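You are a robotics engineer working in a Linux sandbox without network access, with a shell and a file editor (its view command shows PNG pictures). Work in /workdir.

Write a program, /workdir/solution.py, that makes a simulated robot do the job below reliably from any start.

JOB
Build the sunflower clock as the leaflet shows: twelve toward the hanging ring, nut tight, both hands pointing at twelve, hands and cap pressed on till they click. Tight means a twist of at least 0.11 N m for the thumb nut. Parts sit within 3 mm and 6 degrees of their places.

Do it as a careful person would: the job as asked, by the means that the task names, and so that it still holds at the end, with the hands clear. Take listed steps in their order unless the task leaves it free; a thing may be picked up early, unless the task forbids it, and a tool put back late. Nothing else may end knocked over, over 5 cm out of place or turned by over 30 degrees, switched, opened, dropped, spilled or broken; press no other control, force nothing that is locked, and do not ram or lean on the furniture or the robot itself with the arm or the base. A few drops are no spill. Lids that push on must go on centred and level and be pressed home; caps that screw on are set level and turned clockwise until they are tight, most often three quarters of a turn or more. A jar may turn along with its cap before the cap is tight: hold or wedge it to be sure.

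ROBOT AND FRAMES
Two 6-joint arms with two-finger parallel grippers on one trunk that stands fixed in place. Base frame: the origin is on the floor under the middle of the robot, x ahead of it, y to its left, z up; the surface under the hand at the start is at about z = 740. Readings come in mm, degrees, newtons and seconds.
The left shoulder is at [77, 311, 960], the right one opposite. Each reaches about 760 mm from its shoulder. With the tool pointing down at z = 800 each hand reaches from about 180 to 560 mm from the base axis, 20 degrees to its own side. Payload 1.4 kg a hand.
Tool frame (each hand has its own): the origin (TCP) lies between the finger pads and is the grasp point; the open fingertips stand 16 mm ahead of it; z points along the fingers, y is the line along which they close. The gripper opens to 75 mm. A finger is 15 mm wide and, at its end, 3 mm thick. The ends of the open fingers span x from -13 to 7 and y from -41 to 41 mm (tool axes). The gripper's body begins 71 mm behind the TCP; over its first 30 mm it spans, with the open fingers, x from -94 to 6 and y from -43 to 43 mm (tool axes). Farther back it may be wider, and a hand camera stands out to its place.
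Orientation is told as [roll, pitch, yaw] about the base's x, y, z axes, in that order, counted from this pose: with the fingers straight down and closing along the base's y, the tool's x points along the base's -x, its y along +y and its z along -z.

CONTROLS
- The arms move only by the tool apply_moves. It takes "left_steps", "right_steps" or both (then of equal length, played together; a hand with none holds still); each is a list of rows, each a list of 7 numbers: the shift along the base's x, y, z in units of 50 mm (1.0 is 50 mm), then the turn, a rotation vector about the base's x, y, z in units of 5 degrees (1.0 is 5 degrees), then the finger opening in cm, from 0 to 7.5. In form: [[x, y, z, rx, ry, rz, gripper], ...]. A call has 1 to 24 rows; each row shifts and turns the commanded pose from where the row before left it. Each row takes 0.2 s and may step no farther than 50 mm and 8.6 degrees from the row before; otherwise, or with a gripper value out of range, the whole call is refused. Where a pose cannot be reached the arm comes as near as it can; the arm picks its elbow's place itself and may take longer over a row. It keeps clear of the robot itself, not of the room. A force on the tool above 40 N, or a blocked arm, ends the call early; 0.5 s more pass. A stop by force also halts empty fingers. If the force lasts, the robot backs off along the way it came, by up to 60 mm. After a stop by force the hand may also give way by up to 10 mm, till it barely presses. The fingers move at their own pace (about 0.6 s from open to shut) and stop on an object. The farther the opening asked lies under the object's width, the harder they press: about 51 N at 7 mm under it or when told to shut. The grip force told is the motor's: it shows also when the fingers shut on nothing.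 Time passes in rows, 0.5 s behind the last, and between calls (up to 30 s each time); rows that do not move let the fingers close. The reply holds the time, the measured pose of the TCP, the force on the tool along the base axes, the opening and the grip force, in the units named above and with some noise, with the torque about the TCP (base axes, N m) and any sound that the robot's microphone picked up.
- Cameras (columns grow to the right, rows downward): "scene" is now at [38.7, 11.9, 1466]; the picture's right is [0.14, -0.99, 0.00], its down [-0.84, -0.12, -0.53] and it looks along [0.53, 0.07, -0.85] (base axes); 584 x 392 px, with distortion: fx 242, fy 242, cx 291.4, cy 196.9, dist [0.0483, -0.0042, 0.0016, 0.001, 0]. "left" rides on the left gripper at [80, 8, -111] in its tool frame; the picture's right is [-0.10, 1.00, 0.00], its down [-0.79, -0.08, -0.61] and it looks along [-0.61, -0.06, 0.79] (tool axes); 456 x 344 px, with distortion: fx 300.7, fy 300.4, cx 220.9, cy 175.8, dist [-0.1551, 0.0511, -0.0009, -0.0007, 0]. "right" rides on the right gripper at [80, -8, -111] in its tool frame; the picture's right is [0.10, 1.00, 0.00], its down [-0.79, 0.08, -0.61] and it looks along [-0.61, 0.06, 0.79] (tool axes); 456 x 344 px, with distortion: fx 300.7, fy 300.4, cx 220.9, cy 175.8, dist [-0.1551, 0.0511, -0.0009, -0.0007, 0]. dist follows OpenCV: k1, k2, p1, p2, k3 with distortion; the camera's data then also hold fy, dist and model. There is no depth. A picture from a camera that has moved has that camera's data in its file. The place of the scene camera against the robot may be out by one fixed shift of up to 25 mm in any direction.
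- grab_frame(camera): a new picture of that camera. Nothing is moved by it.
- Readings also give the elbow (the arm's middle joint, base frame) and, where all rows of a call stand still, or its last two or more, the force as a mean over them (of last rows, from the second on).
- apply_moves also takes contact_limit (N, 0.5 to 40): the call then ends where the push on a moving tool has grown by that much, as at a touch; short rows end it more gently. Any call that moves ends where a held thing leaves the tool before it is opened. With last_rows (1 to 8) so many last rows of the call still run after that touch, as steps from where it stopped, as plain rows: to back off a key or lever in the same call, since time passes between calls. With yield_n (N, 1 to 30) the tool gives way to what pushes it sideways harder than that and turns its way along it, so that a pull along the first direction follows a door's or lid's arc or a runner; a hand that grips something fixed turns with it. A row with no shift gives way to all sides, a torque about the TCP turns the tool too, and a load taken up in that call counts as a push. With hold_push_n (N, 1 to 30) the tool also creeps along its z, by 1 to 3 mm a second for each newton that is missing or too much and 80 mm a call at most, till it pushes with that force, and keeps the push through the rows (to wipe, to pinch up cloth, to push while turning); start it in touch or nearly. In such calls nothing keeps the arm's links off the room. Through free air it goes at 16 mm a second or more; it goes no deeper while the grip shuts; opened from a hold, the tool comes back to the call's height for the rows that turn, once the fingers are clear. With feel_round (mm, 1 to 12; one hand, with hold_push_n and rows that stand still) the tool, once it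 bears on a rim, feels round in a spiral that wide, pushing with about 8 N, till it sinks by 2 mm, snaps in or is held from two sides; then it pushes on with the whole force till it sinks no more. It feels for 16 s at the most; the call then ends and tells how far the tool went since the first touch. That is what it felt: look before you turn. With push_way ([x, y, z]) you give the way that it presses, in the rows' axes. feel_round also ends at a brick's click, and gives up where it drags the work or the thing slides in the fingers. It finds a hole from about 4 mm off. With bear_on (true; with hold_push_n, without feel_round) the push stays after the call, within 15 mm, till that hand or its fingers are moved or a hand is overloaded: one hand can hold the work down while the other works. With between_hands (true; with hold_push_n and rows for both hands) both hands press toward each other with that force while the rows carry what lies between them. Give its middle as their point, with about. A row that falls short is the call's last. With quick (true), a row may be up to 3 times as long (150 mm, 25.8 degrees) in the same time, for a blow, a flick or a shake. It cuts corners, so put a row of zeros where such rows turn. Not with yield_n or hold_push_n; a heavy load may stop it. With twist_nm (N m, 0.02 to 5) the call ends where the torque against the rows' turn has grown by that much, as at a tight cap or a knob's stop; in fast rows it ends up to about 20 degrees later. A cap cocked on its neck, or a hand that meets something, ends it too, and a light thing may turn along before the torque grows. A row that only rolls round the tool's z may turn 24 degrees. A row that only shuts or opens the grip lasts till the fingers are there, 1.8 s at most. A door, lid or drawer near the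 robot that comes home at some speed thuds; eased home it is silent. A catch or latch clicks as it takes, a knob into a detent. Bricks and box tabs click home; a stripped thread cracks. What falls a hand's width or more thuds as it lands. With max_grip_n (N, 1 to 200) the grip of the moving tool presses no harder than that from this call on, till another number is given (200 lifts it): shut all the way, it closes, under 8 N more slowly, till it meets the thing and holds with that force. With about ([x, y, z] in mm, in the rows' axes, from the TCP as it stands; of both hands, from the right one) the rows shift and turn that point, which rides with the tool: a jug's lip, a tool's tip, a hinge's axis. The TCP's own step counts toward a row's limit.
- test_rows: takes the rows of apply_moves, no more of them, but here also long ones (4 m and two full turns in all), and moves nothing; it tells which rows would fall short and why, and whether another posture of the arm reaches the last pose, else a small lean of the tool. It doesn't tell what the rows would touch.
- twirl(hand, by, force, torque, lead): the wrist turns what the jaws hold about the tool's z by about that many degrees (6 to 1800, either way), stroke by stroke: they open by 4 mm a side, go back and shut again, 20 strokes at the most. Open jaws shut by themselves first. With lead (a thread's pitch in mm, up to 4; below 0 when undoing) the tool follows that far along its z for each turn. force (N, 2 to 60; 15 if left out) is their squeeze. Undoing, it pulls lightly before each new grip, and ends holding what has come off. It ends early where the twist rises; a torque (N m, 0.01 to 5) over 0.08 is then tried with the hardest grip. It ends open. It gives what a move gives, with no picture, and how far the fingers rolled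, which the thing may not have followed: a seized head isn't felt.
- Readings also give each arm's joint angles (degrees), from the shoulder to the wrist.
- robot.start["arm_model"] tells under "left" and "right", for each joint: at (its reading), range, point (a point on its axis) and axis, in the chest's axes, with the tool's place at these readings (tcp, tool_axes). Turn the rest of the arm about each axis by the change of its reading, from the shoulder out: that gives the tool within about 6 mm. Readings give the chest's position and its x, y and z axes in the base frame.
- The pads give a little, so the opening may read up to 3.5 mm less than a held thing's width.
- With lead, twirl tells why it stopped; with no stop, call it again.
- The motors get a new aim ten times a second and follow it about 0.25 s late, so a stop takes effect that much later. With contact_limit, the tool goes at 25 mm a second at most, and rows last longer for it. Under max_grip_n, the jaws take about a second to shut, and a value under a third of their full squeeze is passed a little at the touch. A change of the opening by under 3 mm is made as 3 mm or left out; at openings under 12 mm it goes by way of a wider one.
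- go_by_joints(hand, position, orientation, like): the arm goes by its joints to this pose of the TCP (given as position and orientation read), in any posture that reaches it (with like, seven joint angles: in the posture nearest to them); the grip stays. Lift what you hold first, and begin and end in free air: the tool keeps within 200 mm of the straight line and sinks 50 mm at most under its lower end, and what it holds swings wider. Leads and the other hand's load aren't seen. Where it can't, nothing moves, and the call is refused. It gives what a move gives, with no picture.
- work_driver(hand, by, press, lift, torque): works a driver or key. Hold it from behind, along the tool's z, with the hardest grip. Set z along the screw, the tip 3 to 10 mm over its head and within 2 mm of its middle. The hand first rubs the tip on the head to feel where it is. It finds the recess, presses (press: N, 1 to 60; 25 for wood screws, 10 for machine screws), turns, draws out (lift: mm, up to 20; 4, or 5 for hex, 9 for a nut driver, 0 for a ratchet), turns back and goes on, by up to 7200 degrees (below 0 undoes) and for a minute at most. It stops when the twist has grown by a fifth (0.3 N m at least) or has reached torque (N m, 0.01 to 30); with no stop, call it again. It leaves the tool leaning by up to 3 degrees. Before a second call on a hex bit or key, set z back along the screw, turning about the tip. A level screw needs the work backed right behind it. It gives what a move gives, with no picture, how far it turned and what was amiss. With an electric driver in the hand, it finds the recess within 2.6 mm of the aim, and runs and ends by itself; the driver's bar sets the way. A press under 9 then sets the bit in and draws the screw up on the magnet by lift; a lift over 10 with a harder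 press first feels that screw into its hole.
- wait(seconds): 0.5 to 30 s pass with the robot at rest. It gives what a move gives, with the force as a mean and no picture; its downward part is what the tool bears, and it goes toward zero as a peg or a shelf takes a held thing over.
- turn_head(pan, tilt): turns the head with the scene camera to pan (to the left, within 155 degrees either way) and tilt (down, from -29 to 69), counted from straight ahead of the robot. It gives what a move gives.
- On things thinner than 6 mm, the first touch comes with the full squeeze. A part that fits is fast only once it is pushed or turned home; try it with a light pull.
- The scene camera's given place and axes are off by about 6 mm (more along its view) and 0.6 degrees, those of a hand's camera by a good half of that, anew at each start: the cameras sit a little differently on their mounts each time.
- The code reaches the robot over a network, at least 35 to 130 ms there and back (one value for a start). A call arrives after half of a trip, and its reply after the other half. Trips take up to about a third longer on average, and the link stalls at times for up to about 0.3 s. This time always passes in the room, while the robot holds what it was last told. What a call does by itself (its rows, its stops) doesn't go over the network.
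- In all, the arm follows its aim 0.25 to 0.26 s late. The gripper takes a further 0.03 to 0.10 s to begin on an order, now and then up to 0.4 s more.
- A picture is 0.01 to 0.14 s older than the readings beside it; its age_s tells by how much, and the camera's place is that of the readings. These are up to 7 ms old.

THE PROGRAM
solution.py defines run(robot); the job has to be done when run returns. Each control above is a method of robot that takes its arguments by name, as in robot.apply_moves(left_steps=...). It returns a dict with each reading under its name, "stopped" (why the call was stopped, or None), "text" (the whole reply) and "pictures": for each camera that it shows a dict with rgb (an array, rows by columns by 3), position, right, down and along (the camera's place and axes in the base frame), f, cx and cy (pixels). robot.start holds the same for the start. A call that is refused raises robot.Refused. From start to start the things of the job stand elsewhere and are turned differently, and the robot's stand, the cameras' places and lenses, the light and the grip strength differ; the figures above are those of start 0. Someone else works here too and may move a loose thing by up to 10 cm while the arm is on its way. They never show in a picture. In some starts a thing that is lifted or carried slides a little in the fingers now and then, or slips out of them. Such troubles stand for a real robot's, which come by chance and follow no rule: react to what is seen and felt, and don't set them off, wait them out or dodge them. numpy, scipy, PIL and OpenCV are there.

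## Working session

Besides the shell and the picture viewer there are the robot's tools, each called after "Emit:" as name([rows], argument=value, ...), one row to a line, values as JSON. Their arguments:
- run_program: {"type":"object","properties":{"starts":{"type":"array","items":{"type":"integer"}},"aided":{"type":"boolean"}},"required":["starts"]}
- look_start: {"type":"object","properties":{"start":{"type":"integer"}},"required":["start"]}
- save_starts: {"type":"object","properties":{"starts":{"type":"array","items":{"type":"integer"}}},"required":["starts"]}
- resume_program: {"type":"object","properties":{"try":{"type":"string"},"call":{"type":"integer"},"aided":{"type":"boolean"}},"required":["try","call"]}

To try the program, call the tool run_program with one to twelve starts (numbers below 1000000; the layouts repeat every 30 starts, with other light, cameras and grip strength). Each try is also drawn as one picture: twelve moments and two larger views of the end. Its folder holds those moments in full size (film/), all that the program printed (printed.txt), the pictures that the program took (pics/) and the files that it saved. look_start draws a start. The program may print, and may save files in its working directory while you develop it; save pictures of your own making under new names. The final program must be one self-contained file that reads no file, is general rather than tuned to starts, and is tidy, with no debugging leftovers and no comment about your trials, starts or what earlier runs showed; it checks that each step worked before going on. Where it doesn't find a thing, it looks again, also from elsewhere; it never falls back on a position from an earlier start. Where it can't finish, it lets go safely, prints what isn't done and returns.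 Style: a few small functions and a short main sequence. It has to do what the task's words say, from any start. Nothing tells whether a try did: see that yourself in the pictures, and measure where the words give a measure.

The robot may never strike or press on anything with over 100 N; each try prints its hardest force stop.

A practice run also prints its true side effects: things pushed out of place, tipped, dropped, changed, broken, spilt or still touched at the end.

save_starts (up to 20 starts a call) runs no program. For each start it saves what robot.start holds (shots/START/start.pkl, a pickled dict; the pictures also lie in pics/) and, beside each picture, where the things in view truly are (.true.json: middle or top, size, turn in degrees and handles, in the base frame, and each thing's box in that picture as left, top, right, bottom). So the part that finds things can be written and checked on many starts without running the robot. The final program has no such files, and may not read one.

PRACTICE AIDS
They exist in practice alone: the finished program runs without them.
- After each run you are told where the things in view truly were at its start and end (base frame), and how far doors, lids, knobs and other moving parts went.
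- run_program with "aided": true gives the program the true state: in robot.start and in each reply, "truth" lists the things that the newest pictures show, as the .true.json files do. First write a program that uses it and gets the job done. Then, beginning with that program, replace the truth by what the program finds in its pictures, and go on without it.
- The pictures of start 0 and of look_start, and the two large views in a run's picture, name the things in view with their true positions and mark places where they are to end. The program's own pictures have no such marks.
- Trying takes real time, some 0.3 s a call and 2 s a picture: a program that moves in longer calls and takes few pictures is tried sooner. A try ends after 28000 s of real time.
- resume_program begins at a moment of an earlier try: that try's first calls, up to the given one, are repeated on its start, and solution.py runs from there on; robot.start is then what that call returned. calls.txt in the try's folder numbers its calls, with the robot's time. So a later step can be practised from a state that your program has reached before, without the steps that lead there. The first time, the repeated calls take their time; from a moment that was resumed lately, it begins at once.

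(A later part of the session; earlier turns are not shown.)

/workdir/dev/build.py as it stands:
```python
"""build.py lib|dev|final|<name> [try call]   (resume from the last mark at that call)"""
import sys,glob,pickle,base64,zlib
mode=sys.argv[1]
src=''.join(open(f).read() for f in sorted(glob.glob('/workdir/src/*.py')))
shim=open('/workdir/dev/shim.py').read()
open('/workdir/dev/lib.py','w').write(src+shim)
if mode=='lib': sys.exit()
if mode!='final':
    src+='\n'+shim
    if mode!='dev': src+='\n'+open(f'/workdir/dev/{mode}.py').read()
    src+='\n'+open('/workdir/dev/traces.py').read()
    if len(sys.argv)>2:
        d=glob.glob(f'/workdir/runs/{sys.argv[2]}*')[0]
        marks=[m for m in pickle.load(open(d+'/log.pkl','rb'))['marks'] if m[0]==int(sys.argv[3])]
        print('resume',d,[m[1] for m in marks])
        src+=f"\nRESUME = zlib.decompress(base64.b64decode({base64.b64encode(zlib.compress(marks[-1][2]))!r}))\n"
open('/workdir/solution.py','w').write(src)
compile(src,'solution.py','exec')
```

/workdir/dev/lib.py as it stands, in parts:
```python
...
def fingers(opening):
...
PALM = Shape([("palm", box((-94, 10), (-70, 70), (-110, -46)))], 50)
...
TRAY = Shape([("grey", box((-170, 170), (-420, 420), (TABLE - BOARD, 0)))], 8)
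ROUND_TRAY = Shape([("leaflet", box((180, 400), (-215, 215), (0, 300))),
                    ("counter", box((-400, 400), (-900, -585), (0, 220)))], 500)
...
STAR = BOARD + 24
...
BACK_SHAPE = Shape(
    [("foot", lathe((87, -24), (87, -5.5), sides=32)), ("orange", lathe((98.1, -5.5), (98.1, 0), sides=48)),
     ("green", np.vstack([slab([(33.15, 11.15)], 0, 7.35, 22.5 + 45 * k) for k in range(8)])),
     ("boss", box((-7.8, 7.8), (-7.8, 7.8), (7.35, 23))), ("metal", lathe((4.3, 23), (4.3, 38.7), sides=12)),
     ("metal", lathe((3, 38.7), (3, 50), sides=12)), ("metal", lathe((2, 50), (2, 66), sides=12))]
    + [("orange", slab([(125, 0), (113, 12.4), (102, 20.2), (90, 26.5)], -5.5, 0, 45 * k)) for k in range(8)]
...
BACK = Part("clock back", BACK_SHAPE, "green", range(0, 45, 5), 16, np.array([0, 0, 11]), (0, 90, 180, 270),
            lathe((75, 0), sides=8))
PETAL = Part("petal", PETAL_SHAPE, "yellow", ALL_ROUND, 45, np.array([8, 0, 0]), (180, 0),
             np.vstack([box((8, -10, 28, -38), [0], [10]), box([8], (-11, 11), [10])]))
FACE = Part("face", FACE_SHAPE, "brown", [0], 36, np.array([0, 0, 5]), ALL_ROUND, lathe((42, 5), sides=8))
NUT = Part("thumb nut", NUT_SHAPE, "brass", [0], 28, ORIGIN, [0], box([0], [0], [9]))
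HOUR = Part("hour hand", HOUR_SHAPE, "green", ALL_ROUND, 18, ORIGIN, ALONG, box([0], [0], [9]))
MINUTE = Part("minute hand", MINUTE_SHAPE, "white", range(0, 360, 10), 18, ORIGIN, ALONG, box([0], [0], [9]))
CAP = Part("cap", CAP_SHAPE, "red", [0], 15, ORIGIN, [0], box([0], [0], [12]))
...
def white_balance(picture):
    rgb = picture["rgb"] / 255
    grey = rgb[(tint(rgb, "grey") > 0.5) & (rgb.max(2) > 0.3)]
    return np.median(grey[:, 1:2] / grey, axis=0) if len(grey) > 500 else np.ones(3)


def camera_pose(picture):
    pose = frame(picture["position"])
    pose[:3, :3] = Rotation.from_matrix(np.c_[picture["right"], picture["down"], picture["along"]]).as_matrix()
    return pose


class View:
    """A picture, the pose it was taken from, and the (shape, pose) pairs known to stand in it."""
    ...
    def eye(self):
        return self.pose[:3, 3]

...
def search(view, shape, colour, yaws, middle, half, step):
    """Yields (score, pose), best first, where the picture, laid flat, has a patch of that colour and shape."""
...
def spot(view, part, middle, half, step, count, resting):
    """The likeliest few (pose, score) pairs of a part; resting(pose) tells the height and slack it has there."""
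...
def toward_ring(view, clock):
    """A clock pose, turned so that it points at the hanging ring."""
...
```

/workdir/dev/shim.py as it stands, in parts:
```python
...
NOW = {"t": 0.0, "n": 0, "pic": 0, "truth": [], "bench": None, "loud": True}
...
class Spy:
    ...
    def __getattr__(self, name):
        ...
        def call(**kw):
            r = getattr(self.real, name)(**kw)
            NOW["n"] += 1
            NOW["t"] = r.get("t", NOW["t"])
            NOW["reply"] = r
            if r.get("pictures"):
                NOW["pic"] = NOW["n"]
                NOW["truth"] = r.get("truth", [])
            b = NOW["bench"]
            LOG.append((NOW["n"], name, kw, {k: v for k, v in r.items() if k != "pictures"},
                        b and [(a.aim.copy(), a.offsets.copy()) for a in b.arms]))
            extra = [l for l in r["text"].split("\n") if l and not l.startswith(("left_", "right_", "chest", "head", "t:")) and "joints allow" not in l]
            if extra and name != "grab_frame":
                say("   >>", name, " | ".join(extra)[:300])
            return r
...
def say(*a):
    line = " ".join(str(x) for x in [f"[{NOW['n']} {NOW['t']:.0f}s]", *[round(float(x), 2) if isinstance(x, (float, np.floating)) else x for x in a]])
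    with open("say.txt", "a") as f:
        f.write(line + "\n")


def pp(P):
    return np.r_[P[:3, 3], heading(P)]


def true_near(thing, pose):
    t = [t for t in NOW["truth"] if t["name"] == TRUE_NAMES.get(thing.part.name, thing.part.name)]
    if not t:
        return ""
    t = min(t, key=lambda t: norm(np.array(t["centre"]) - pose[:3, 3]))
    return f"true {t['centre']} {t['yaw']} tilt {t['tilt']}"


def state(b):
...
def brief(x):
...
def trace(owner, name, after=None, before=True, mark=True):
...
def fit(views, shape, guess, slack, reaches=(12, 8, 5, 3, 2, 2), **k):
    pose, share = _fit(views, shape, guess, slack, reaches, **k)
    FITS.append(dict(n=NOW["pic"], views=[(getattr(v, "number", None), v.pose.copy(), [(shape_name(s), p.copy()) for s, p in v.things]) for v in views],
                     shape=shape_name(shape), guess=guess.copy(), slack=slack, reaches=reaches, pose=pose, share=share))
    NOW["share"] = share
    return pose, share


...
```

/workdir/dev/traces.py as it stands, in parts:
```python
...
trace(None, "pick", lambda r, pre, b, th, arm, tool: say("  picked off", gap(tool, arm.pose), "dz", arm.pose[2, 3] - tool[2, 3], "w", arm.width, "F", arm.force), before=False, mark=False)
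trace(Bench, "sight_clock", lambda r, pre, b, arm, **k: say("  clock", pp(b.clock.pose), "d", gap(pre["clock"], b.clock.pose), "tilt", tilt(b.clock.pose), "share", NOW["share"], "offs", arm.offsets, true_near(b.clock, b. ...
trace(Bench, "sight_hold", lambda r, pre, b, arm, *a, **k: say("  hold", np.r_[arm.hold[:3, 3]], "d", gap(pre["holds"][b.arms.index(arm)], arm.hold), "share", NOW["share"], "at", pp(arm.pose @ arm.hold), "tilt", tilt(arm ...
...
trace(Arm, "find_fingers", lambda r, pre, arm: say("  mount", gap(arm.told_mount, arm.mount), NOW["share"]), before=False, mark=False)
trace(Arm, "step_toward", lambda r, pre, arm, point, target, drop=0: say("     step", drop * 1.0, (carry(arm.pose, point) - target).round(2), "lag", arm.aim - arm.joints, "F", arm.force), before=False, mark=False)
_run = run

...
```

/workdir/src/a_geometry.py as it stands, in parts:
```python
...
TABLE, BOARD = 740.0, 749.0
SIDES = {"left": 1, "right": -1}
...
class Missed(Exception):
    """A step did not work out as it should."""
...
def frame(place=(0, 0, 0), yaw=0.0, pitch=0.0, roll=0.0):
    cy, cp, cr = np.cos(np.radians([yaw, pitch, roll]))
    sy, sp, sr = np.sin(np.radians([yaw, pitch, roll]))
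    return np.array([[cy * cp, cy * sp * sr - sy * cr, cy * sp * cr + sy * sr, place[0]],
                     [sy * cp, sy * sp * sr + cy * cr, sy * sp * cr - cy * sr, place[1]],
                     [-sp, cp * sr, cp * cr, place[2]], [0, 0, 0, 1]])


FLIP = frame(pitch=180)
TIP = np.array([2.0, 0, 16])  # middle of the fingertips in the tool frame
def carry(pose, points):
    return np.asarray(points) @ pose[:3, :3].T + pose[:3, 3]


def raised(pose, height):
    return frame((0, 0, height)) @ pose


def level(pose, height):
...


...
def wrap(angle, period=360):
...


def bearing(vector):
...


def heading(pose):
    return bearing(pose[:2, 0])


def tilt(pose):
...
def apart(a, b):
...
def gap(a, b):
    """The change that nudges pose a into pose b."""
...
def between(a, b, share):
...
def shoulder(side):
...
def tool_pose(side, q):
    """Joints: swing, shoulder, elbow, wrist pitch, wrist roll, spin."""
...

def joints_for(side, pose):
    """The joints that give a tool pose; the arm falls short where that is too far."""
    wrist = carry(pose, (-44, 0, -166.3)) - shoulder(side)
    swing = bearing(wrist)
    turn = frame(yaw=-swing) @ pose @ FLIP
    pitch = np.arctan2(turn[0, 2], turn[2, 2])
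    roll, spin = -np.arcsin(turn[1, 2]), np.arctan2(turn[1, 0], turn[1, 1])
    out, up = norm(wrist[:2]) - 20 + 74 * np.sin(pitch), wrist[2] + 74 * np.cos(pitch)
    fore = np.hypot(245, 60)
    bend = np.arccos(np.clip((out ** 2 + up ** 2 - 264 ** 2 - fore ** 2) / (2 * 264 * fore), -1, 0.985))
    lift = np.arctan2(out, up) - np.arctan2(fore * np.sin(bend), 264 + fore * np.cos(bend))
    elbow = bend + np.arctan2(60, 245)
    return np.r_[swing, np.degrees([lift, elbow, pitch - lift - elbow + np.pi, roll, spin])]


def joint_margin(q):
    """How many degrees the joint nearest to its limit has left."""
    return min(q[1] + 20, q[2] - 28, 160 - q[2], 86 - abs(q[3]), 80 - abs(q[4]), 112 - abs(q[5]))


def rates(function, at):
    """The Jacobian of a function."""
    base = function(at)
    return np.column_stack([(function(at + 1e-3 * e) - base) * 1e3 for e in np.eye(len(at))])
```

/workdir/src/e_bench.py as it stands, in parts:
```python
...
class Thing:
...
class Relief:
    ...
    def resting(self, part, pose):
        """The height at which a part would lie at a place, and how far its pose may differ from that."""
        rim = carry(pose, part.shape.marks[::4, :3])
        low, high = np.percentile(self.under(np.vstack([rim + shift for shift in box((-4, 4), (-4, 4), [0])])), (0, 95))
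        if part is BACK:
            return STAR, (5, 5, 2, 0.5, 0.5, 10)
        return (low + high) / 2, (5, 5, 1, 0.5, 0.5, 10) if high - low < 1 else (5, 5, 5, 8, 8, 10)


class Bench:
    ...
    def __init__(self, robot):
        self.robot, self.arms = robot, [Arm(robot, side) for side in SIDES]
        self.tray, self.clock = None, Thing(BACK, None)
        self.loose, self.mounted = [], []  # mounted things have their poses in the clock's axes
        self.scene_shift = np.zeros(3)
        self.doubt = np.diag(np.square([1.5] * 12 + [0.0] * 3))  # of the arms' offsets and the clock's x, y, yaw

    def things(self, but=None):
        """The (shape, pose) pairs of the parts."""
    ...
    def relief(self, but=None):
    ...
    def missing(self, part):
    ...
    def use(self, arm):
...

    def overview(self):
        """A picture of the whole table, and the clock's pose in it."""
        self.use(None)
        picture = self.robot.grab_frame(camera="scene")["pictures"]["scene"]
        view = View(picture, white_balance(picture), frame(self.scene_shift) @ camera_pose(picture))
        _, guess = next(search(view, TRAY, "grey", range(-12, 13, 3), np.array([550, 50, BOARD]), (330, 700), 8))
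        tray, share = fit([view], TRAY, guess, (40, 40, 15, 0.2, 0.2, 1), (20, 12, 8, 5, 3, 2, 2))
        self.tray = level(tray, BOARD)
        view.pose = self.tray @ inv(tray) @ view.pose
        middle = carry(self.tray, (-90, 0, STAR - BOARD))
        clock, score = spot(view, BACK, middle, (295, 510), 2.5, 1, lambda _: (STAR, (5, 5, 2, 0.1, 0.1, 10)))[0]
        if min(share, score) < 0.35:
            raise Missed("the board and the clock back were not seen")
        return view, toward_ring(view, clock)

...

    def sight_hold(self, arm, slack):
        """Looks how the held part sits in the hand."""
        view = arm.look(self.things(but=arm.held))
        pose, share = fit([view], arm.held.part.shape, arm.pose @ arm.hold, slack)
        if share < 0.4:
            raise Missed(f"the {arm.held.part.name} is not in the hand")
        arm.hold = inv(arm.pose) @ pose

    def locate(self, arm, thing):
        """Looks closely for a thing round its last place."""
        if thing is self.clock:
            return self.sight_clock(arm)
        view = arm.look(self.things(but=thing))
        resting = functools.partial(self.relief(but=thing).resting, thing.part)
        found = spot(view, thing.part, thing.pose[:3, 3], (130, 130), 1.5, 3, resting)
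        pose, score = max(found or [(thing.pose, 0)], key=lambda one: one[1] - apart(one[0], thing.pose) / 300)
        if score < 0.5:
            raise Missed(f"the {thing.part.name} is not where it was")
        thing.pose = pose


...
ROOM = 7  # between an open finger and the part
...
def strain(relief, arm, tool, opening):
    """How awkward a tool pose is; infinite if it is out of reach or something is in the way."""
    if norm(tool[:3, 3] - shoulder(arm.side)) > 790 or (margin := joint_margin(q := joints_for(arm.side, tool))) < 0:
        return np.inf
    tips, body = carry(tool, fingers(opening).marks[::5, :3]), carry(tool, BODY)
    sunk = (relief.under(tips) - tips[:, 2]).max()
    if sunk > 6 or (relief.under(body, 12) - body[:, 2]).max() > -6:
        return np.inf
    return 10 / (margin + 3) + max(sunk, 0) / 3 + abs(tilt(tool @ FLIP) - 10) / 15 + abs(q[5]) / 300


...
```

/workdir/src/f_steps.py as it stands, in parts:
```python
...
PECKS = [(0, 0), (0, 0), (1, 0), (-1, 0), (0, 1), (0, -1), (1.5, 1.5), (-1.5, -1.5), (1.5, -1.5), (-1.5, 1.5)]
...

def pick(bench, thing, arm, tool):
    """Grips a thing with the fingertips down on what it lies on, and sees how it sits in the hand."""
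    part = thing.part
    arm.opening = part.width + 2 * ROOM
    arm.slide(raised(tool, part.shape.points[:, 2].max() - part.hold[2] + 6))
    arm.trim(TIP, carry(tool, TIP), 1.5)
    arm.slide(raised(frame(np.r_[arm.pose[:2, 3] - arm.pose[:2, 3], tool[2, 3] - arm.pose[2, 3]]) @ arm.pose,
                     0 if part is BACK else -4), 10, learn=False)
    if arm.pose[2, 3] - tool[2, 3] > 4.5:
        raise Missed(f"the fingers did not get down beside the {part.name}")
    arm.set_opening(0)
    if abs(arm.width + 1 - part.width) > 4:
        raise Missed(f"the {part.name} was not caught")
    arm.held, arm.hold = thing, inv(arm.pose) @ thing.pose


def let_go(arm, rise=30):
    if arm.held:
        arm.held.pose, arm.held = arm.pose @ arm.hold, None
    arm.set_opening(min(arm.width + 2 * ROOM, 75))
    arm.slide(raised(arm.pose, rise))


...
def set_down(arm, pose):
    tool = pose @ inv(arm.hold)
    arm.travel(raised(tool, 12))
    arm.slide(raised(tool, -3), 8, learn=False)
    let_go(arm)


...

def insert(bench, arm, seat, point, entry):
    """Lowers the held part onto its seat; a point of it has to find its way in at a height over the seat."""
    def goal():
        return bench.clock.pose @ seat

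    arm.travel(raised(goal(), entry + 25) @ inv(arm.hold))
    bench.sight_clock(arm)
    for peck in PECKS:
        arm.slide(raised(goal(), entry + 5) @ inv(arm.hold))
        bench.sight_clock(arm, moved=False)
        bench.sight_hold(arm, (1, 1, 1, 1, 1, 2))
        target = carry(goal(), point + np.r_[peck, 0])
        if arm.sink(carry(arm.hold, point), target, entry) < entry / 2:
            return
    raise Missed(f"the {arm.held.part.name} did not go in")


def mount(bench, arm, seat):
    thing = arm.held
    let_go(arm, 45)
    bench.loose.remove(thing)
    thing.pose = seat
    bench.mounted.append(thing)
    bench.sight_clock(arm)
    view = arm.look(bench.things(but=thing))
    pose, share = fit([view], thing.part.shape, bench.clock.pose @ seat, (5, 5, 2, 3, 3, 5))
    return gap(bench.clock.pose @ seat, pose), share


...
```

```bash
cd /workdir; python - <<'E'
p='/workdir/src/a_geometry.py';s=open(p).read()
a=s.index('def joints_for(');b=s.index('def rates(')
s=s[:a]+'''def joints_for(side, pose):
    """The joints that give a tool pose. The arm is never quite stretched: it falls short instead."""
    wrist = carry(pose, (-44, 0, -166.3)) - shoulder(side)
    swing = bearing(wrist)
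    turn = frame(yaw=-swing) @ pose @ FLIP
    pitch = np.arctan2(turn[0, 2], turn[2, 2])
    roll, spin = -np.arcsin(turn[1, 2]), np.arctan2(turn[1, 0], turn[1, 1])
    fore, up = np.hypot(245, 60), wrist[2] + 74 * np.cos(pitch)
    out = min(norm(wrist[:2]) - 20 + 74 * np.sin(pitch), np.sqrt(501 ** 2 - up ** 2))
    bend = np.arccos((out ** 2 + up ** 2 - 264 ** 2 - fore ** 2) / (2 * 264 * fore))
    lift = np.arctan2(out, up) - np.arctan2(fore * np.sin(bend), 264 + fore * np.cos(bend))
    elbow = bend + np.arctan2(60, 245)
    return np.r_[swing, np.degrees([lift, elbow, pitch - lift - elbow + np.pi, roll, spin])]


def joint_margin(q):
    """How many degrees the joint nearest to its limit has left."""
    return min(q[1] + 20, q[2] - 43, 160 - q[2], 85 - abs(q[3]), 80 - abs(q[4]), 112 - abs(q[5]))


'''+s[b:]
open(p,'w').write(s)
E
cat > src/d_arm.py <<'E'


# ---------------------------------------------------------------- moving

CRUISE = 885.0  # height of the tool between places
STIFFNESS = np.array([80, 80, 80, 20, 20, 10]) * 1000 * np.radians(1) ** 2  # N mm for one degree squared
FRICTION = np.array([[-0.5, -1.9, -1.1, -1.15, -0.75, -0.7], [0.5, 1.3, 1.1, 1.15, 0.75, 0.7]])
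LIMITS = np.array([140, 110, 170, 85.5, 85, 116])


class Arm:
    """An arm whose readings are off by errors, and whose aim has to lead them against friction."""

    def __init__(self, robot, side):
        self.robot, self.side = robot, side
        self.errors, self.leads = np.zeros(12), FRICTION.copy()
        self.read(robot.start)
        self.aim, self.opening = self.joints, 75.0
        self.held, self.hold = None, None
        picture = robot.start["pictures"][side]
        self.gains = white_balance(picture)
        self.mount = self.told_mount = inv(self.pose) @ camera_pose(picture)

    @property
    def pose(self):
        return self.pose_at(self.joints, self.errors)

    def pose_at(self, q, errors):
        """The tool's true pose at some joint readings; its place and its turn each have six errors."""
        pose = tool_pose(self.side, q + errors[6:])
        pose[:3, 3] = tool_pose(self.side, q + errors[:6])[:3, 3]
        return pose

    def joints_at(self, pose):
        """The joint readings that bring the tool truly to a pose."""
        q = joints_for(self.side, pose)
        pose = tool_pose(self.side, np.clip(q, -LIMITS, LIMITS))
        for _ in range(3):
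            told, true = tool_pose(self.side, q), self.pose_at(q, self.errors)
            better = told @ inv(true) @ pose
            better[:, 3] = (told - true + pose)[:, 3]
            q = joints_for(self.side, better)
        return np.clip(q, -LIMITS, LIMITS)

    def read(self, reply):
        s, side = SIDES[self.side], self.side
        a = reply[side + "_joint angles"]
        q = np.array([-s * a[0], a[1], a[3], a[4], s * (a[5] - 90), s * a[6]])
        miss = reply[side + "_position"] - tool_pose(side, q)[:3, 3]
        self.joints = q + np.linalg.pinv(rates(lambda x: tool_pose(side, x)[:3, 3], q)) @ miss
        self.width, self.force = reply[side + "_width"], np.array(reply[side + "_wrist_force"])
        self.clicked = "click" in reply["text"]

    def play(self, aims, rest=1):
        """Sends the aim through a list of joint vectors, a row each where the step allows."""
        poses, rows = [tool_pose(self.side, q) for q in (self.aim, *aims, *[aims[-1]] * rest)], []
        for a, b in zip(poses, poses[1:]):
            shift, turn = b[:3, 3] - a[:3, 3], a[:3, :3] @ gap(a, b)[3:]
            count = int(max(norm(shift) / 49, norm(turn) / 8.5)) + 1
            rows += [[*(shift / count / 50), *(turn / count / 5), self.opening / 10]] * count
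        self.aim = aims[-1]
        for first in range(0, len(rows), 24):
            reply = self.robot.apply_moves(**{self.side + "_steps": np.array(rows[first:first + 24]).tolist()})
            self.read(reply)
            if reply["stopped"] or "now the measured one" in reply["text"]:
                self.aim = self.joints
                raise Missed(f"the {self.side} arm was stopped: {reply['stopped']}")

    def follow(self, path, rest=1, learn=True):
        """Takes the joints along a path, and learns how far each one lags."""
        aims, aim, last, run = [], self.aim, self.joints, np.zeros(6)
        for q in path:
            step = np.where(abs(q - last) > np.where((q - last) * run > 0, 0, 0.06), q - last, 0)
            run = np.where(step * run < 0, 0, run) + step
            aim = np.where(step != 0, q + np.where(step > 0, self.leads[1], self.leads[0]), aim)
            last = last + step
            aims.append(aim)
        self.play(aims, rest)
        if learn:
            lag = np.clip(self.aim - self.joints, FRICTION - 0.8, FRICTION + 0.8)
            self.leads += (run * [[-1], [1]] > 1) * (lag - self.leads) / 2

    def edge(self, point, shift, turn=0.0):
        """Shifts a point of the tool a little: sideways and round with the wrist, down with the shoulder."""
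        def place(q):
            pose = self.pose_at(q, self.errors)
            return np.r_[carry(pose, point), wrap(heading(pose) - facing)]

        facing, step, lag = heading(self.pose), np.zeros(6), self.aim - self.joints
        slopes = rates(place, self.joints)
        step[1] = shift[2] / slopes[2, 1]
        step[3:] = np.linalg.solve(slopes[[0, 1, 3], 3:], (np.r_[shift, turn] - slopes @ step)[[0, 1, 3]])
        step[5] *= turn != 0
        step[3:5] = np.linalg.solve(slopes[:2, 3:5], shift[:2] - slopes[:2, [1, 5]] @ step[[1, 5]])
        lead = 0.7 * np.where(step > 0, self.leads[1], self.leads[0])
        step += np.where((abs(step) > 0.04) & ((lead - lag) * step > 0), lead - lag, 0)
        self.play([self.aim + step], rest=0)

    def push(self, force, rest=1):
        """Bears down with a force in newtons, without a sideways part."""
        give = -force * rates(lambda q: tool_pose(self.side, q)[2:3, 3], self.joints)[0] / STIFFNESS
        end = self.joints + give + np.clip(give, *self.leads)
        self.play(np.linspace(self.aim, end, int(abs(end - self.aim).max() / 1.5) + 2)[1:], rest)

    def line(self, start, end, speed):
        """The joints along a straight way, which slows down toward its end."""
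        change = gap(start, end)
        count = int(max(norm(change[:3]) / speed, norm(change[3:]) / 6) * 1.5) + 1
        shares = np.sin(np.arange(1, count + 1) / count * np.pi / 2)
        return [self.joints_at(between(start, end, share)) for share in shares]

    def slide(self, pose, speed=20, **options):
        self.follow(self.line(self.pose, pose, speed), **options)

    def travel(self, pose):
        """Goes up, over at cruising height, and down to a pose."""
        over = [raised(end, max(0, CRUISE - end[2, 3])) for end in (self.pose, pose)]
        start, end = (joints_for(self.side, p) for p in over)
        count = int(max(apart(*over) / 40, abs(end - start).max() / 7)) + 1
        across = [tool_pose(self.side, q) for q in np.linspace(start, end, count + 1)[1:]]
        self.follow(self.line(self.pose, over[0], 40)
                    + [self.joints_at(raised(p, max(0, CRUISE - p[2, 3]))) for p in across]
                    + self.line(over[1], pose, 40))

    def park(self):
        away = frame((270, 440 * SIDES[self.side], 1010), -30 * -SIDES[self.side], -15) @ FLIP
        if apart(self.pose, away) > 25:
            self.travel(away)

    def set_opening(self, opening):
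        self.opening = opening
        self.play([self.aim], rest=1)

    def look(self, things=()):
        picture = self.robot.grab_frame(camera=self.side)["pictures"][self.side]
        self.joints = joints_for(self.side, camera_pose(picture) @ inv(self.told_mount))
        own = [(fingers(round(self.width)), self.pose), (PALM, self.pose)]
        return View(picture, self.gains, self.pose @ self.mount, [*own, *things])

    def find_fingers(self):
        """Finds out how the camera sits, from where it sees the open fingers."""
        view = self.look()
        shape = view.things.pop(0)[0]
        seen, share = fit([view], shape, self.pose, (5, 5, 5, 0.3, 0.3, 0.3), (20, 12, 8, 5, 3, 2, 2))
        if share > 0.4:
            self.mount = inv(seen) @ view.pose
E
sed -i 's/-30 \* -SIDES\[self.side\], -15/pitch=-15/' src/d_arm.py
python - <<'E'
p='/workdir/src/e_bench.py';s=open(p).read()
s=s.replace('''        self.doubt = np.diag(np.square([1.5] * 12 + [0.0] * 3))  # of the arms' offsets and the clock's x, y, yaw''',
'''        self.doubt = np.diag(np.square([1.5, 1.2, 1.2, 2.5, 3, 2, *[2.5] * 6] * 2 + [30] * 3))  # see learn_errors''')
a=s.index('    def overview(');b=s.index('    def sight_hold(')
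s=s[:a]+'''    def spot_clock(self, view, middle, half, step, slack):
        """Searches a picture for the clock, by its face once that is on, else by its hub."""
        part, seat = next(((FACE, thing.pose) for thing in self.mounted if thing.part is FACE), (BACK, np.eye(4)))
        height = STAR + seat[2, 3]
        found = spot(view, part, np.r_[middle[:2], height], half, step, 1, lambda _: (height, slack))
        if not found or found[0][1] < 0.3:
            raise Missed("the clock was not seen")
        return found[0][0] @ inv(seat)

    def overview(self):
        """A picture of the whole table, and the clock's pose in it."""
        self.use(None)
        picture = self.robot.grab_frame(camera="scene")["pictures"]["scene"]
        view = View(picture, white_balance(picture), frame(self.scene_shift) @ camera_pose(picture))
        _, guess = next(search(view, TRAY, "grey", range(-12, 13, 3), np.array([550, 50, BOARD]), (330, 700), 8))
        tray, share = fit([view], TRAY, guess, (40, 40, 15, 0.2, 0.2, 1), (20, 12, 8, 5, 3, 2, 2))
        if share < 0.35:
            raise Missed("the board was not seen")
        self.tray = level(tray, BOARD)
        view.pose = self.tray @ inv(tray) @ view.pose
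        clock = self.spot_clock(view, carry(self.tray, (-90, 0, 0)), (295, 510), 2.5, (5, 5, 2, 0.1, 0.1, 10))
        return view, toward_ring(view, clock) if self.missing(FACE) or self.loose else clock

    def survey(self):
        view, self.clock.pose = self.overview()
        self.loose = []
        for part in (FACE, PETAL, HOUR, MINUTE, CAP, NUT):
            count = self.missing(part)
            view.things = [(ROUND_TRAY, self.tray), *self.things()]
            resting = functools.partial(self.relief().resting, part)
            found = count and spot(view, part, carry(self.tray, (-90, 0, 0)), (295, 510), 2.5, count + 2, resting)
            self.loose += [Thing(part, pose) for pose, score in (found or [])[:count] if score > 0.4]

    def calibrate(self):
        """Finds the arms' errors from views of the clock, and then the scene camera's."""
        self.robot.turn_head(pan=5, tilt=58)
        self.clock.pose = self.overview()[1]
        for arm in self.arms:
            arm.find_fingers()
            self.use(arm)
            for back, height, turn, pitch in ((260, 990, 0, -15), (150, 930, 40, -14), (90, 890, 0, -20),
                                              (150, 900, -40, -26)):
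                place = self.clock.pose[:3, 3]
                arm.travel(frame((*place[:2], height), bearing(place - shoulder(arm.side)) + turn)
                           @ frame((-back, 0, 0), pitch=pitch) @ FLIP)
                self.sight_clock(arm, (40, 40, 30, 8, 8, 10))
                self.learn_errors(arm, moved=False)
        self.scene_shift[:2] += (self.clock.pose - self.overview()[1])[:2, 3]
        self.survey()

    def sight_clock(self, arm, slack=(10, 10, 5, 0.7, 0.7, 10)):
        """Looks where the clock is, and searches round that place if it isn't there."""
        view = arm.look(self.things(but=self.clock))
        pose, share = fit([view], BACK_SHAPE, self.clock.pose, slack)
        if share < 0.65:
            view.things = view.things[:2] + [(arm.held.part.shape, arm.pose @ arm.hold)] * bool(arm.held) \\
                if arm.held else view.things[:2]
            pose = self.spot_clock(view, self.clock.pose[:3, 3], (200, 200), 2, slack)
            self.clock.pose = pose @ frame(yaw=45 * round(wrap(heading(self.clock.pose) - heading(pose)) / 45))
            view.things = view.things[:2] + self.things(but=self.clock)
            pose, share = fit([view], BACK_SHAPE, self.clock.pose, slack)
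        if share < 0.5:
            raise Missed("the clock is not where it was")
        self.clock.pose = pose

    def learn_errors(self, arm, moved=True):
        """The clock, as just seen, lies level at a known height; a Kalman filter draws the arms' errors from that."""
        seen, own = inv(arm.pose) @ self.clock.pose, np.arange(12) + 12 * self.arms.index(arm)

        def miss(x):
            return gap(frame((x[24], x[25], STAR), x[26]), arm.pose_at(arm.joints, x[own]) @ seen)

        if self.state is None or moved:
            self.state = np.r_[self.arms[0].errors, self.arms[1].errors, self.clock.pose[:2, 3],
                               heading(self.clock.pose)]
        slopes = rates(miss, self.state)
        for moved in (moved, True):
            doubt = self.doubt + np.diag(np.square([0.05] * 24 + [50.0 * moved] * 3))
            weights = inv(slopes @ doubt @ slopes.T + np.diag(np.square([1.5] * 3 + [0.3] * 3)))
            if miss(self.state) @ weights @ miss(self.state) < 40:
                break
        gain, before = doubt @ slopes.T @ weights, self.state
        for _ in range(3):
            self.state = before - gain @ (miss(self.state) - slopes @ (self.state - before))
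        self.doubt = doubt - gain @ slopes @ doubt
        self.arms[0].errors, self.arms[1].errors = self.state[:12], self.state[12:24]
        self.clock.pose = arm.pose @ seen

'''+s[b:]
s=s.replace("self.scene_shift = np.zeros(3)","self.scene_shift, self.state = np.zeros(3), None")
s=s.replace('''            view.things = view.things[:2] + [(arm.held.part.shape, arm.pose @ arm.hold)] * bool(arm.held) \\
                if arm.held else view.things[:2]
''','''            view.things = view.things[:2]
''')
s=s.replace('''            return self.sight_clock(arm)
''','''            self.sight_clock(arm)
            return self.learn_errors(arm)
''')
s=s.replace("(5, 5, 1, 0.5, 0.5, 10) if high","(5, 5, 3, 0.7, 0.7, 10) if high")
s=s.replace('''    tips, body = carry(tool, fingers''','''    if (margin := min(margin, joint_margin(arm.joints_at(tool)))) < 0:
        return np.inf
    tips, body = carry(tool, fingers''')
open(p,'w').write(s)

p='/workdir/src/f_steps.py';s=open(p).read()
a=s.index('def pick(');b=s.index('def let_go(')
s=s[:a]+'''def pick(bench, thing, arm, tool):
    """Grips a thing, with the fingertips down on what it lies on."""
    part, hold = thing.part, inv(thing.pose) @ tool
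    arm.opening = part.width + 2 * ROOM
    arm.slide(raised(tool, 22))
    bench.sight(arm, thing)
    tool = frame(carry(thing.pose @ hold, TIP) - carry(tool, TIP)) @ tool
    for _ in range(3):
        miss = carry(tool, TIP) - carry(arm.pose, TIP)
        if norm(miss[:2]) < 1.2:
            break
        arm.edge(TIP, miss * (1, 1, 0))
    arm.slide(raised(arm.pose, miss[2] - (0 if part is BACK else 6)), 10, learn=False)
    if (carry(arm.pose, TIP) - carry(tool, TIP))[2] > 5:
        raise Missed(f"the fingers did not get down beside the {part.name}")
    arm.set_opening(0)
    if abs(arm.width + 1 - part.width) > 4:
        raise Missed(f"the {part.name} was not caught")
    arm.held, arm.hold = thing, inv(arm.pose) @ thing.pose


'''+s[b:]
a=s.index('def insert(');b=s.index('def mount(')
s=s[:a]+'''def lower(bench, arm, seat, point, entry):
    """Lowers the held part by eye, in small steps, and tells how far over its seat it was held up."""
    waits, pressed, lowest = 6, 0, np.inf
    while pressed < 6:
        bench.sight_clock(arm)
        goal, pose = bench.clock.pose @ seat, arm.pose @ arm.hold
        shift, turn = carry(goal, point) - carry(pose, point), wrap(heading(goal) - heading(pose))
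        height, turn = -shift[2], turn * (abs(turn) > 0.6)
        if height < entry - 2.5:
            arm.slide(raised(arm.pose, -height - 3), 6, learn=False)
            return (carry(arm.pose @ arm.hold, point) - carry(goal, point))[2]
        drop = np.clip(height - entry - 1.5, 2, 3)
        if height < entry + 2.5 and waits and (norm(shift[:2]) > 0.4 or turn):
            waits, drop = waits - 1, 0
        elif height < entry + 2.5:
            waits = 0
        pressed, lowest = drop + pressed * (height > lowest - 0.7), min(lowest, height)
        arm.edge(carry(arm.hold, point), np.r_[shift[:2], -drop], turn)
    return height


def insert(bench, arm, seat, point, entry):
    """Lowers the held part onto its seat; a point of it has to find its way in at a height over the seat."""
    arm.travel(raised(bench.clock.pose @ seat, entry + 25) @ inv(arm.hold))
    bench.locate(arm, bench.clock)
    for peck in PECKS:
        arm.slide(raised(bench.clock.pose @ seat, entry + 6) @ inv(arm.hold))
        bench.sight_hold(arm, (1, 1, 1, 1, 1, 2))
        if lower(bench, arm, seat @ frame((*peck, 0)), point, entry) < entry / 2:
            return
    raise Missed(f"the {arm.held.part.name} did not go in")


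'''+s[b:]
s=s.replace("arm.slide(raised(tool, -3), 8, learn=False)","arm.slide(raised(tool, -6), 8, learn=False)")
open(p,'w').write(s)

p='/workdir/src/e_bench.py';s=open(p).read()
s=s.replace('''    def locate(self, arm, thing):''','''    def sight(self, arm, thing):
        """Makes sure of a thing's pose from close by."""
        if thing is self.clock:
            return self.sight_clock(arm)
        pose, share = fit([arm.look(self.things(but=thing))], thing.part.shape, thing.pose, (4, 4, 2, 0.7, 0.7, 3))
        if share < 0.5:
            raise Missed(f"the {thing.part.name} is not where it was")
        thing.pose = pose

    def locate(self, arm, thing):''')
open(p,'w').write(s)

p='/workdir/dev/traces.py';s=open(p).read()
s=s.replace('''trace(Bench, "sight_clock", lambda r, pre, b, arm, **k: say("  clock", pp(b.clock.pose), "d", gap(pre["clock"], b.clock.pose), "tilt", tilt(b.clock.pose), "share", NOW["share"], "offs", arm.offsets, true_near(b.clock, b.clock.pose)), before=False, mark=False)''',
'''trace(Bench, "sight_clock", lambda r, pre, b, arm, *a, **k: NOW.get("quiet") or say("  clock", pp(b.clock.pose), "d", gap(pre["clock"], b.clock.pose), "tilt", tilt(b.clock.pose), "share", NOW["share"], true_near(b.clock, b.clock.pose)), before=False, mark=False)
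trace(Bench, "learn_errors", lambda r, pre, b, arm, *a, **k: say("  errors", arm.errors, "clock", pp(b.clock.pose), "tilt", tilt(b.clock.pose)), before=False, mark=False)
trace(Bench, "sight", lambda r, pre, b, arm, th: say("  sight", brief(th), NOW["share"]), before=False, mark=False)
_lower = lower
def lower(*a, **k):
    NOW["quiet"] = 1
    try:
        r = _lower(*a, **k)
        say("  lower ->", r)
        return r
    finally:
        NOW["quiet"] = 0''')
a=s.index('trace(Arm, "step_toward"');b=s.index('_run = run')
s=s[:a]+'''trace(Arm, "edge", lambda r, pre, arm, point, shift, turn=0: say("     edge", np.array2string(shift, precision=2), turn * 1.0, "z", carry(arm.pose, point)[2] - STAR, "sh", NOW["share"], "lag", arm.aim - arm.joints, "F", arm.force), before=False, mark=False)
'''+s[b:]
open(p,'w').write(s)
E
sed -i 's/a.offsets.copy()/a.errors.copy()/' dev/shim.py
python dev/build.py e2; python dev/mock.py 2>&1 | cut -c1-200
```

```text
/workdir/dev/lib.py:113: RuntimeWarning: invalid value encountered in arccos
  bend = np.arccos((out ** 2 + up ** 2 - 264 ** 2 - fore ** 2) / (2 * 264 * fore))
0 2 *p r10|clo l22|p r10 r10|p r10|p l10 l10|p l8|p l10|p D143 l20 l10|clo l10|p D81 l20 l10|p D173 l38 l10 l10|fac r34|thu l10|hou r10|min r10|cap l10 110
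1 4 *p r10|*p r10|clo l22|p l10 r10|p l10 l10|p l10|p l10|p D25 l20 l10|clo l10|p D52 l20 l10|clo l10|p D101 l30 l10|p D152 l38 l10 l10|fac r34 l10|thu l10|hou r10|min r10|cap l10 166
2 3 *p l10|clo l22|p r10|p r20 r10|p l11|p l10|p D37 l20 l10|p D145 l20 l10|clo l10|p D146 l30 l10|p D190 l45 l10|fac D110 r20 r22 r22|thu l10|hou r10|min r10|cap l10 109
3 1 *p r10|clo l22|p D184 r25 l10 r10|p r10|p l10|p l10|p l10|p D25 l20 l10|clo l10|p D128 l30 l10|p D165 l38 l10 l10|fac r34|thu l10|hou r10|min r22|cap l10 110
4 3 *p r17|*p r10|*fac r34|clo l22|p r10|p r10|p D70 l25 l3|p l10|p D25 l20 l10|p l34 l10|clo l10|p D101 l30 l10|p D192 l45 l10|fac r22|thu l10|hou r10|cap l10 110
5 3 *p r10|*p l10|clo l22|p r10|p l10|p l10 l10|p l10|p D25 l20 l10|clo l10|p l19|clo l10|p D101 l30 l10|p D173 l30 l10|fac r34 l10|thu l10|hou r10|cap l10 166
6 1 clo l34|p r10|p r10|p l12|p l10|p D40 l20 l10|p l22|clo l10|p D109 l38 l3|p D159 l38 l10|fac r34|thu l10|hou r10|min r22|cap l10 110
7 3 *p l17|*p r10|clo l22|p l10 r10|p l10|p l13|p l18|p l10|clo l10|p D25 l20 l10|clo l10|p D108 l30 l10 l10|p D205 l45 l10|fac r34 l10|thu l10|hou r10|min r10|cap l10 166
8 3 *p r10|*p l10|clo l22|p r10|p l10|p r10 l10|p l10|p D25 l20 l10|clo l10|p l22|clo l10|p D162 l38 l10 l10|p D157 l38 l10 l10|fac r34 l10|thu l10|hou r10|cap l10 166
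9 4 *p l16|*p r10|clo l22|p l10 r10|p l10|p l10|p l10|p D25 l20 l10|clo l10|p D83 l20 D87 l20 l3|clo l10|p D101 l30 l10|p D180 l38 l10|fac r34 l10|thu l10|hou r10|min r10|cap l10 166
10 3 *p r10|*fac r22|clo l22|p r10|p r1|p l17|p l17|p D25 l20 l10|p l28 l10|clo l10|p D101 l30 l10|p D140 l30 l10|fac l10|thu l10|hou r10|min r22|cap l10 110
11 1 *p l10|*p r10|clo l22|p r10|p r10|p l10 l10|p l10 l10|p D17 l20 l10|p D32 l20 l10|clo l10|p D93 l20 l10|p D138 l38 l10|fac r34|thu l10|hou r10|min r10|cap l10 110
12 3 *p l16|clo l22|p r10|p r10 l10|p l10 l10|p l10|p D25 l20 l10|clo l10|p D59 l30 l34 l10|clo l10|p D135 l30 l10 l10|p D233 l50 l10|fac r34 l10|thu l10|hou r10|cap l10 166
13 1 *p r10|clo l22|p r17|p l10|p l10 l10|p l10 l10|p D25 l20 l10|clo l10|p l22|clo l10|p D155 l30 l10 l10|p D154 l38 l10 l10|fac r34|thu l10|hou r10|min r10|cap l10 166
14 2 *p l17|*p r10|*fac r34|clo l10|p r10|p l10|p l10|p l3|p l3|clo l10|p D130 l30 l3|clo l10|p D167 l38 l10 l10|p D201 l50 l10|fac r10|thu l10|hou r10|min r10|cap l10 166
15 2 *p l15|*fac r22|clo l22|p r10|p r10|p l10|p l10|p l10|p D25 l20 l10|clo l10|p D101 l30 l10|p D179 l38 l3|fac l10|thu l10|hou r10|min r22|cap l10 110
16 1 clo l34|p r9|p r22|p D55 l25 r10 l10|p l10|p D40 l20 l10|p l22|clo l10|p D115 l30 l10|p D169 l38 l10|fac r22|thu l10|hou r10|cap l10 110
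17 2 *p r10|*p r10|clo l22|p r10|p l10 l10|p l10|p l10|p D25 l20 l10|clo l10|p l22 l10|clo l10|p D101 l30 l10|p D181 l45 l10|fac r34|thu l10|hou r10|cap D206 l25 l10 166
18 3 *p r10|*p r10|clo l22|p r10|p l10|p l9|p l10|p D19 l20 l10|clo l10|p l28 l10|clo l10|p D95 l20 l10|p D198 l38 l10|fac r34 l10|thu l10|hou r10|cap l10 166
19 1 *p r10|clo l22|p r18 r10|p r10|p l16|p l10|p D17 l20 l10|p D151 l30 l10|clo l10|p D111 l30 l10|p D212 l50 l10|fac r22|thu l10|hou r10|cap l10 109
20 1 *p r10|clo l22|p l10 r10|p r10|p l16 l10|p l10|p D25 l20 l10|p D124 l20 l10|clo l10|p D125 l30 l10|p D198 l50 l10|fac r34|thu l10|hou r10|min r22|cap l10 110
21 3 *p r11|*fac r34|clo l22|p r10|p r10 r10|p l16 l10|p l10|p D25 l20 l10|p l22 l10|clo l10|p D101 l30 l10|p D197 l38 l10|fac l10|thu l10|hou r10|min r22|cap l10 110
22 1 *p r9|clo l22|p r12 r10|p r10|p l3|p l10 l10|p l10|p l10|clo l10|p D124 l30 l10|p D163 l38 l10 l10|fac r22|thu l10|hou r10|cap l10 108
23 1 *p r10|*p r10|clo l22|p r10|p l3|p l10|p l10 l10|p D25 l20 l10|clo l10|p D58 l20 l10|clo l10|p D153 l38 l10 l10|p D197 l45 l10|fac r34|thu l10|hou r10|min r22|cap l10 76
24 1 *p r8|clo l22|p r10|p r10|p l10|p l10 l10|p D25 l20 l10|p D52 l20 l10|clo l10|p D137 l38 l10 l10|p D153 l38 l10|fac r34|thu l10|hou r10|cap l10 110
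25 1 *p r10|clo l22|p r10|p r10|p D70 l25 l10|p l10 l10|p D25 l20 l10|p l22|clo l10|p D201 l38 l10|p D169 l38 l10|fac r34|thu l10|hou r10|cap l10 110
26 1 *p r11|*p r10|clo l22|p r10|p r10|p l3|p l10|p l10|p l22 l10|clo l10|p D83 l20 l10|p D173 l38 l10 l10|fac r34|thu l10|hou r10|cap l10 109
27 1 *p r10|clo l22|p r10|p r10|p l10 l10|p l10|p D25 l20 l10|p D52 l20 l10|clo l10|p D101 l30 l10|p D153 l38 l10|fac r34|thu l10|hou r10|cap l10 110
28 3 *p D196 r20 l10|*p r10|clo l10|p r10|p l10|p l3|p l10|p l10|clo l10|p l3|clo l10|p D78 l20 l10|p D146 l30 l3|fac r22 r22|thu l10|hou r10|min r10|cap l10 164
29 4 *p r10|*fac r22|clo l22|p r10|p r10|p l28 l10|p l10|p l10 l10|p D76 l20 D0 l20 D0 l20 D0 l20 FAIL|clo l10|p D101 l30 l10|p D199 l50 l10|fac l10|thu l10|hou r10 r10|min r10 r22|cap l10 -159
```

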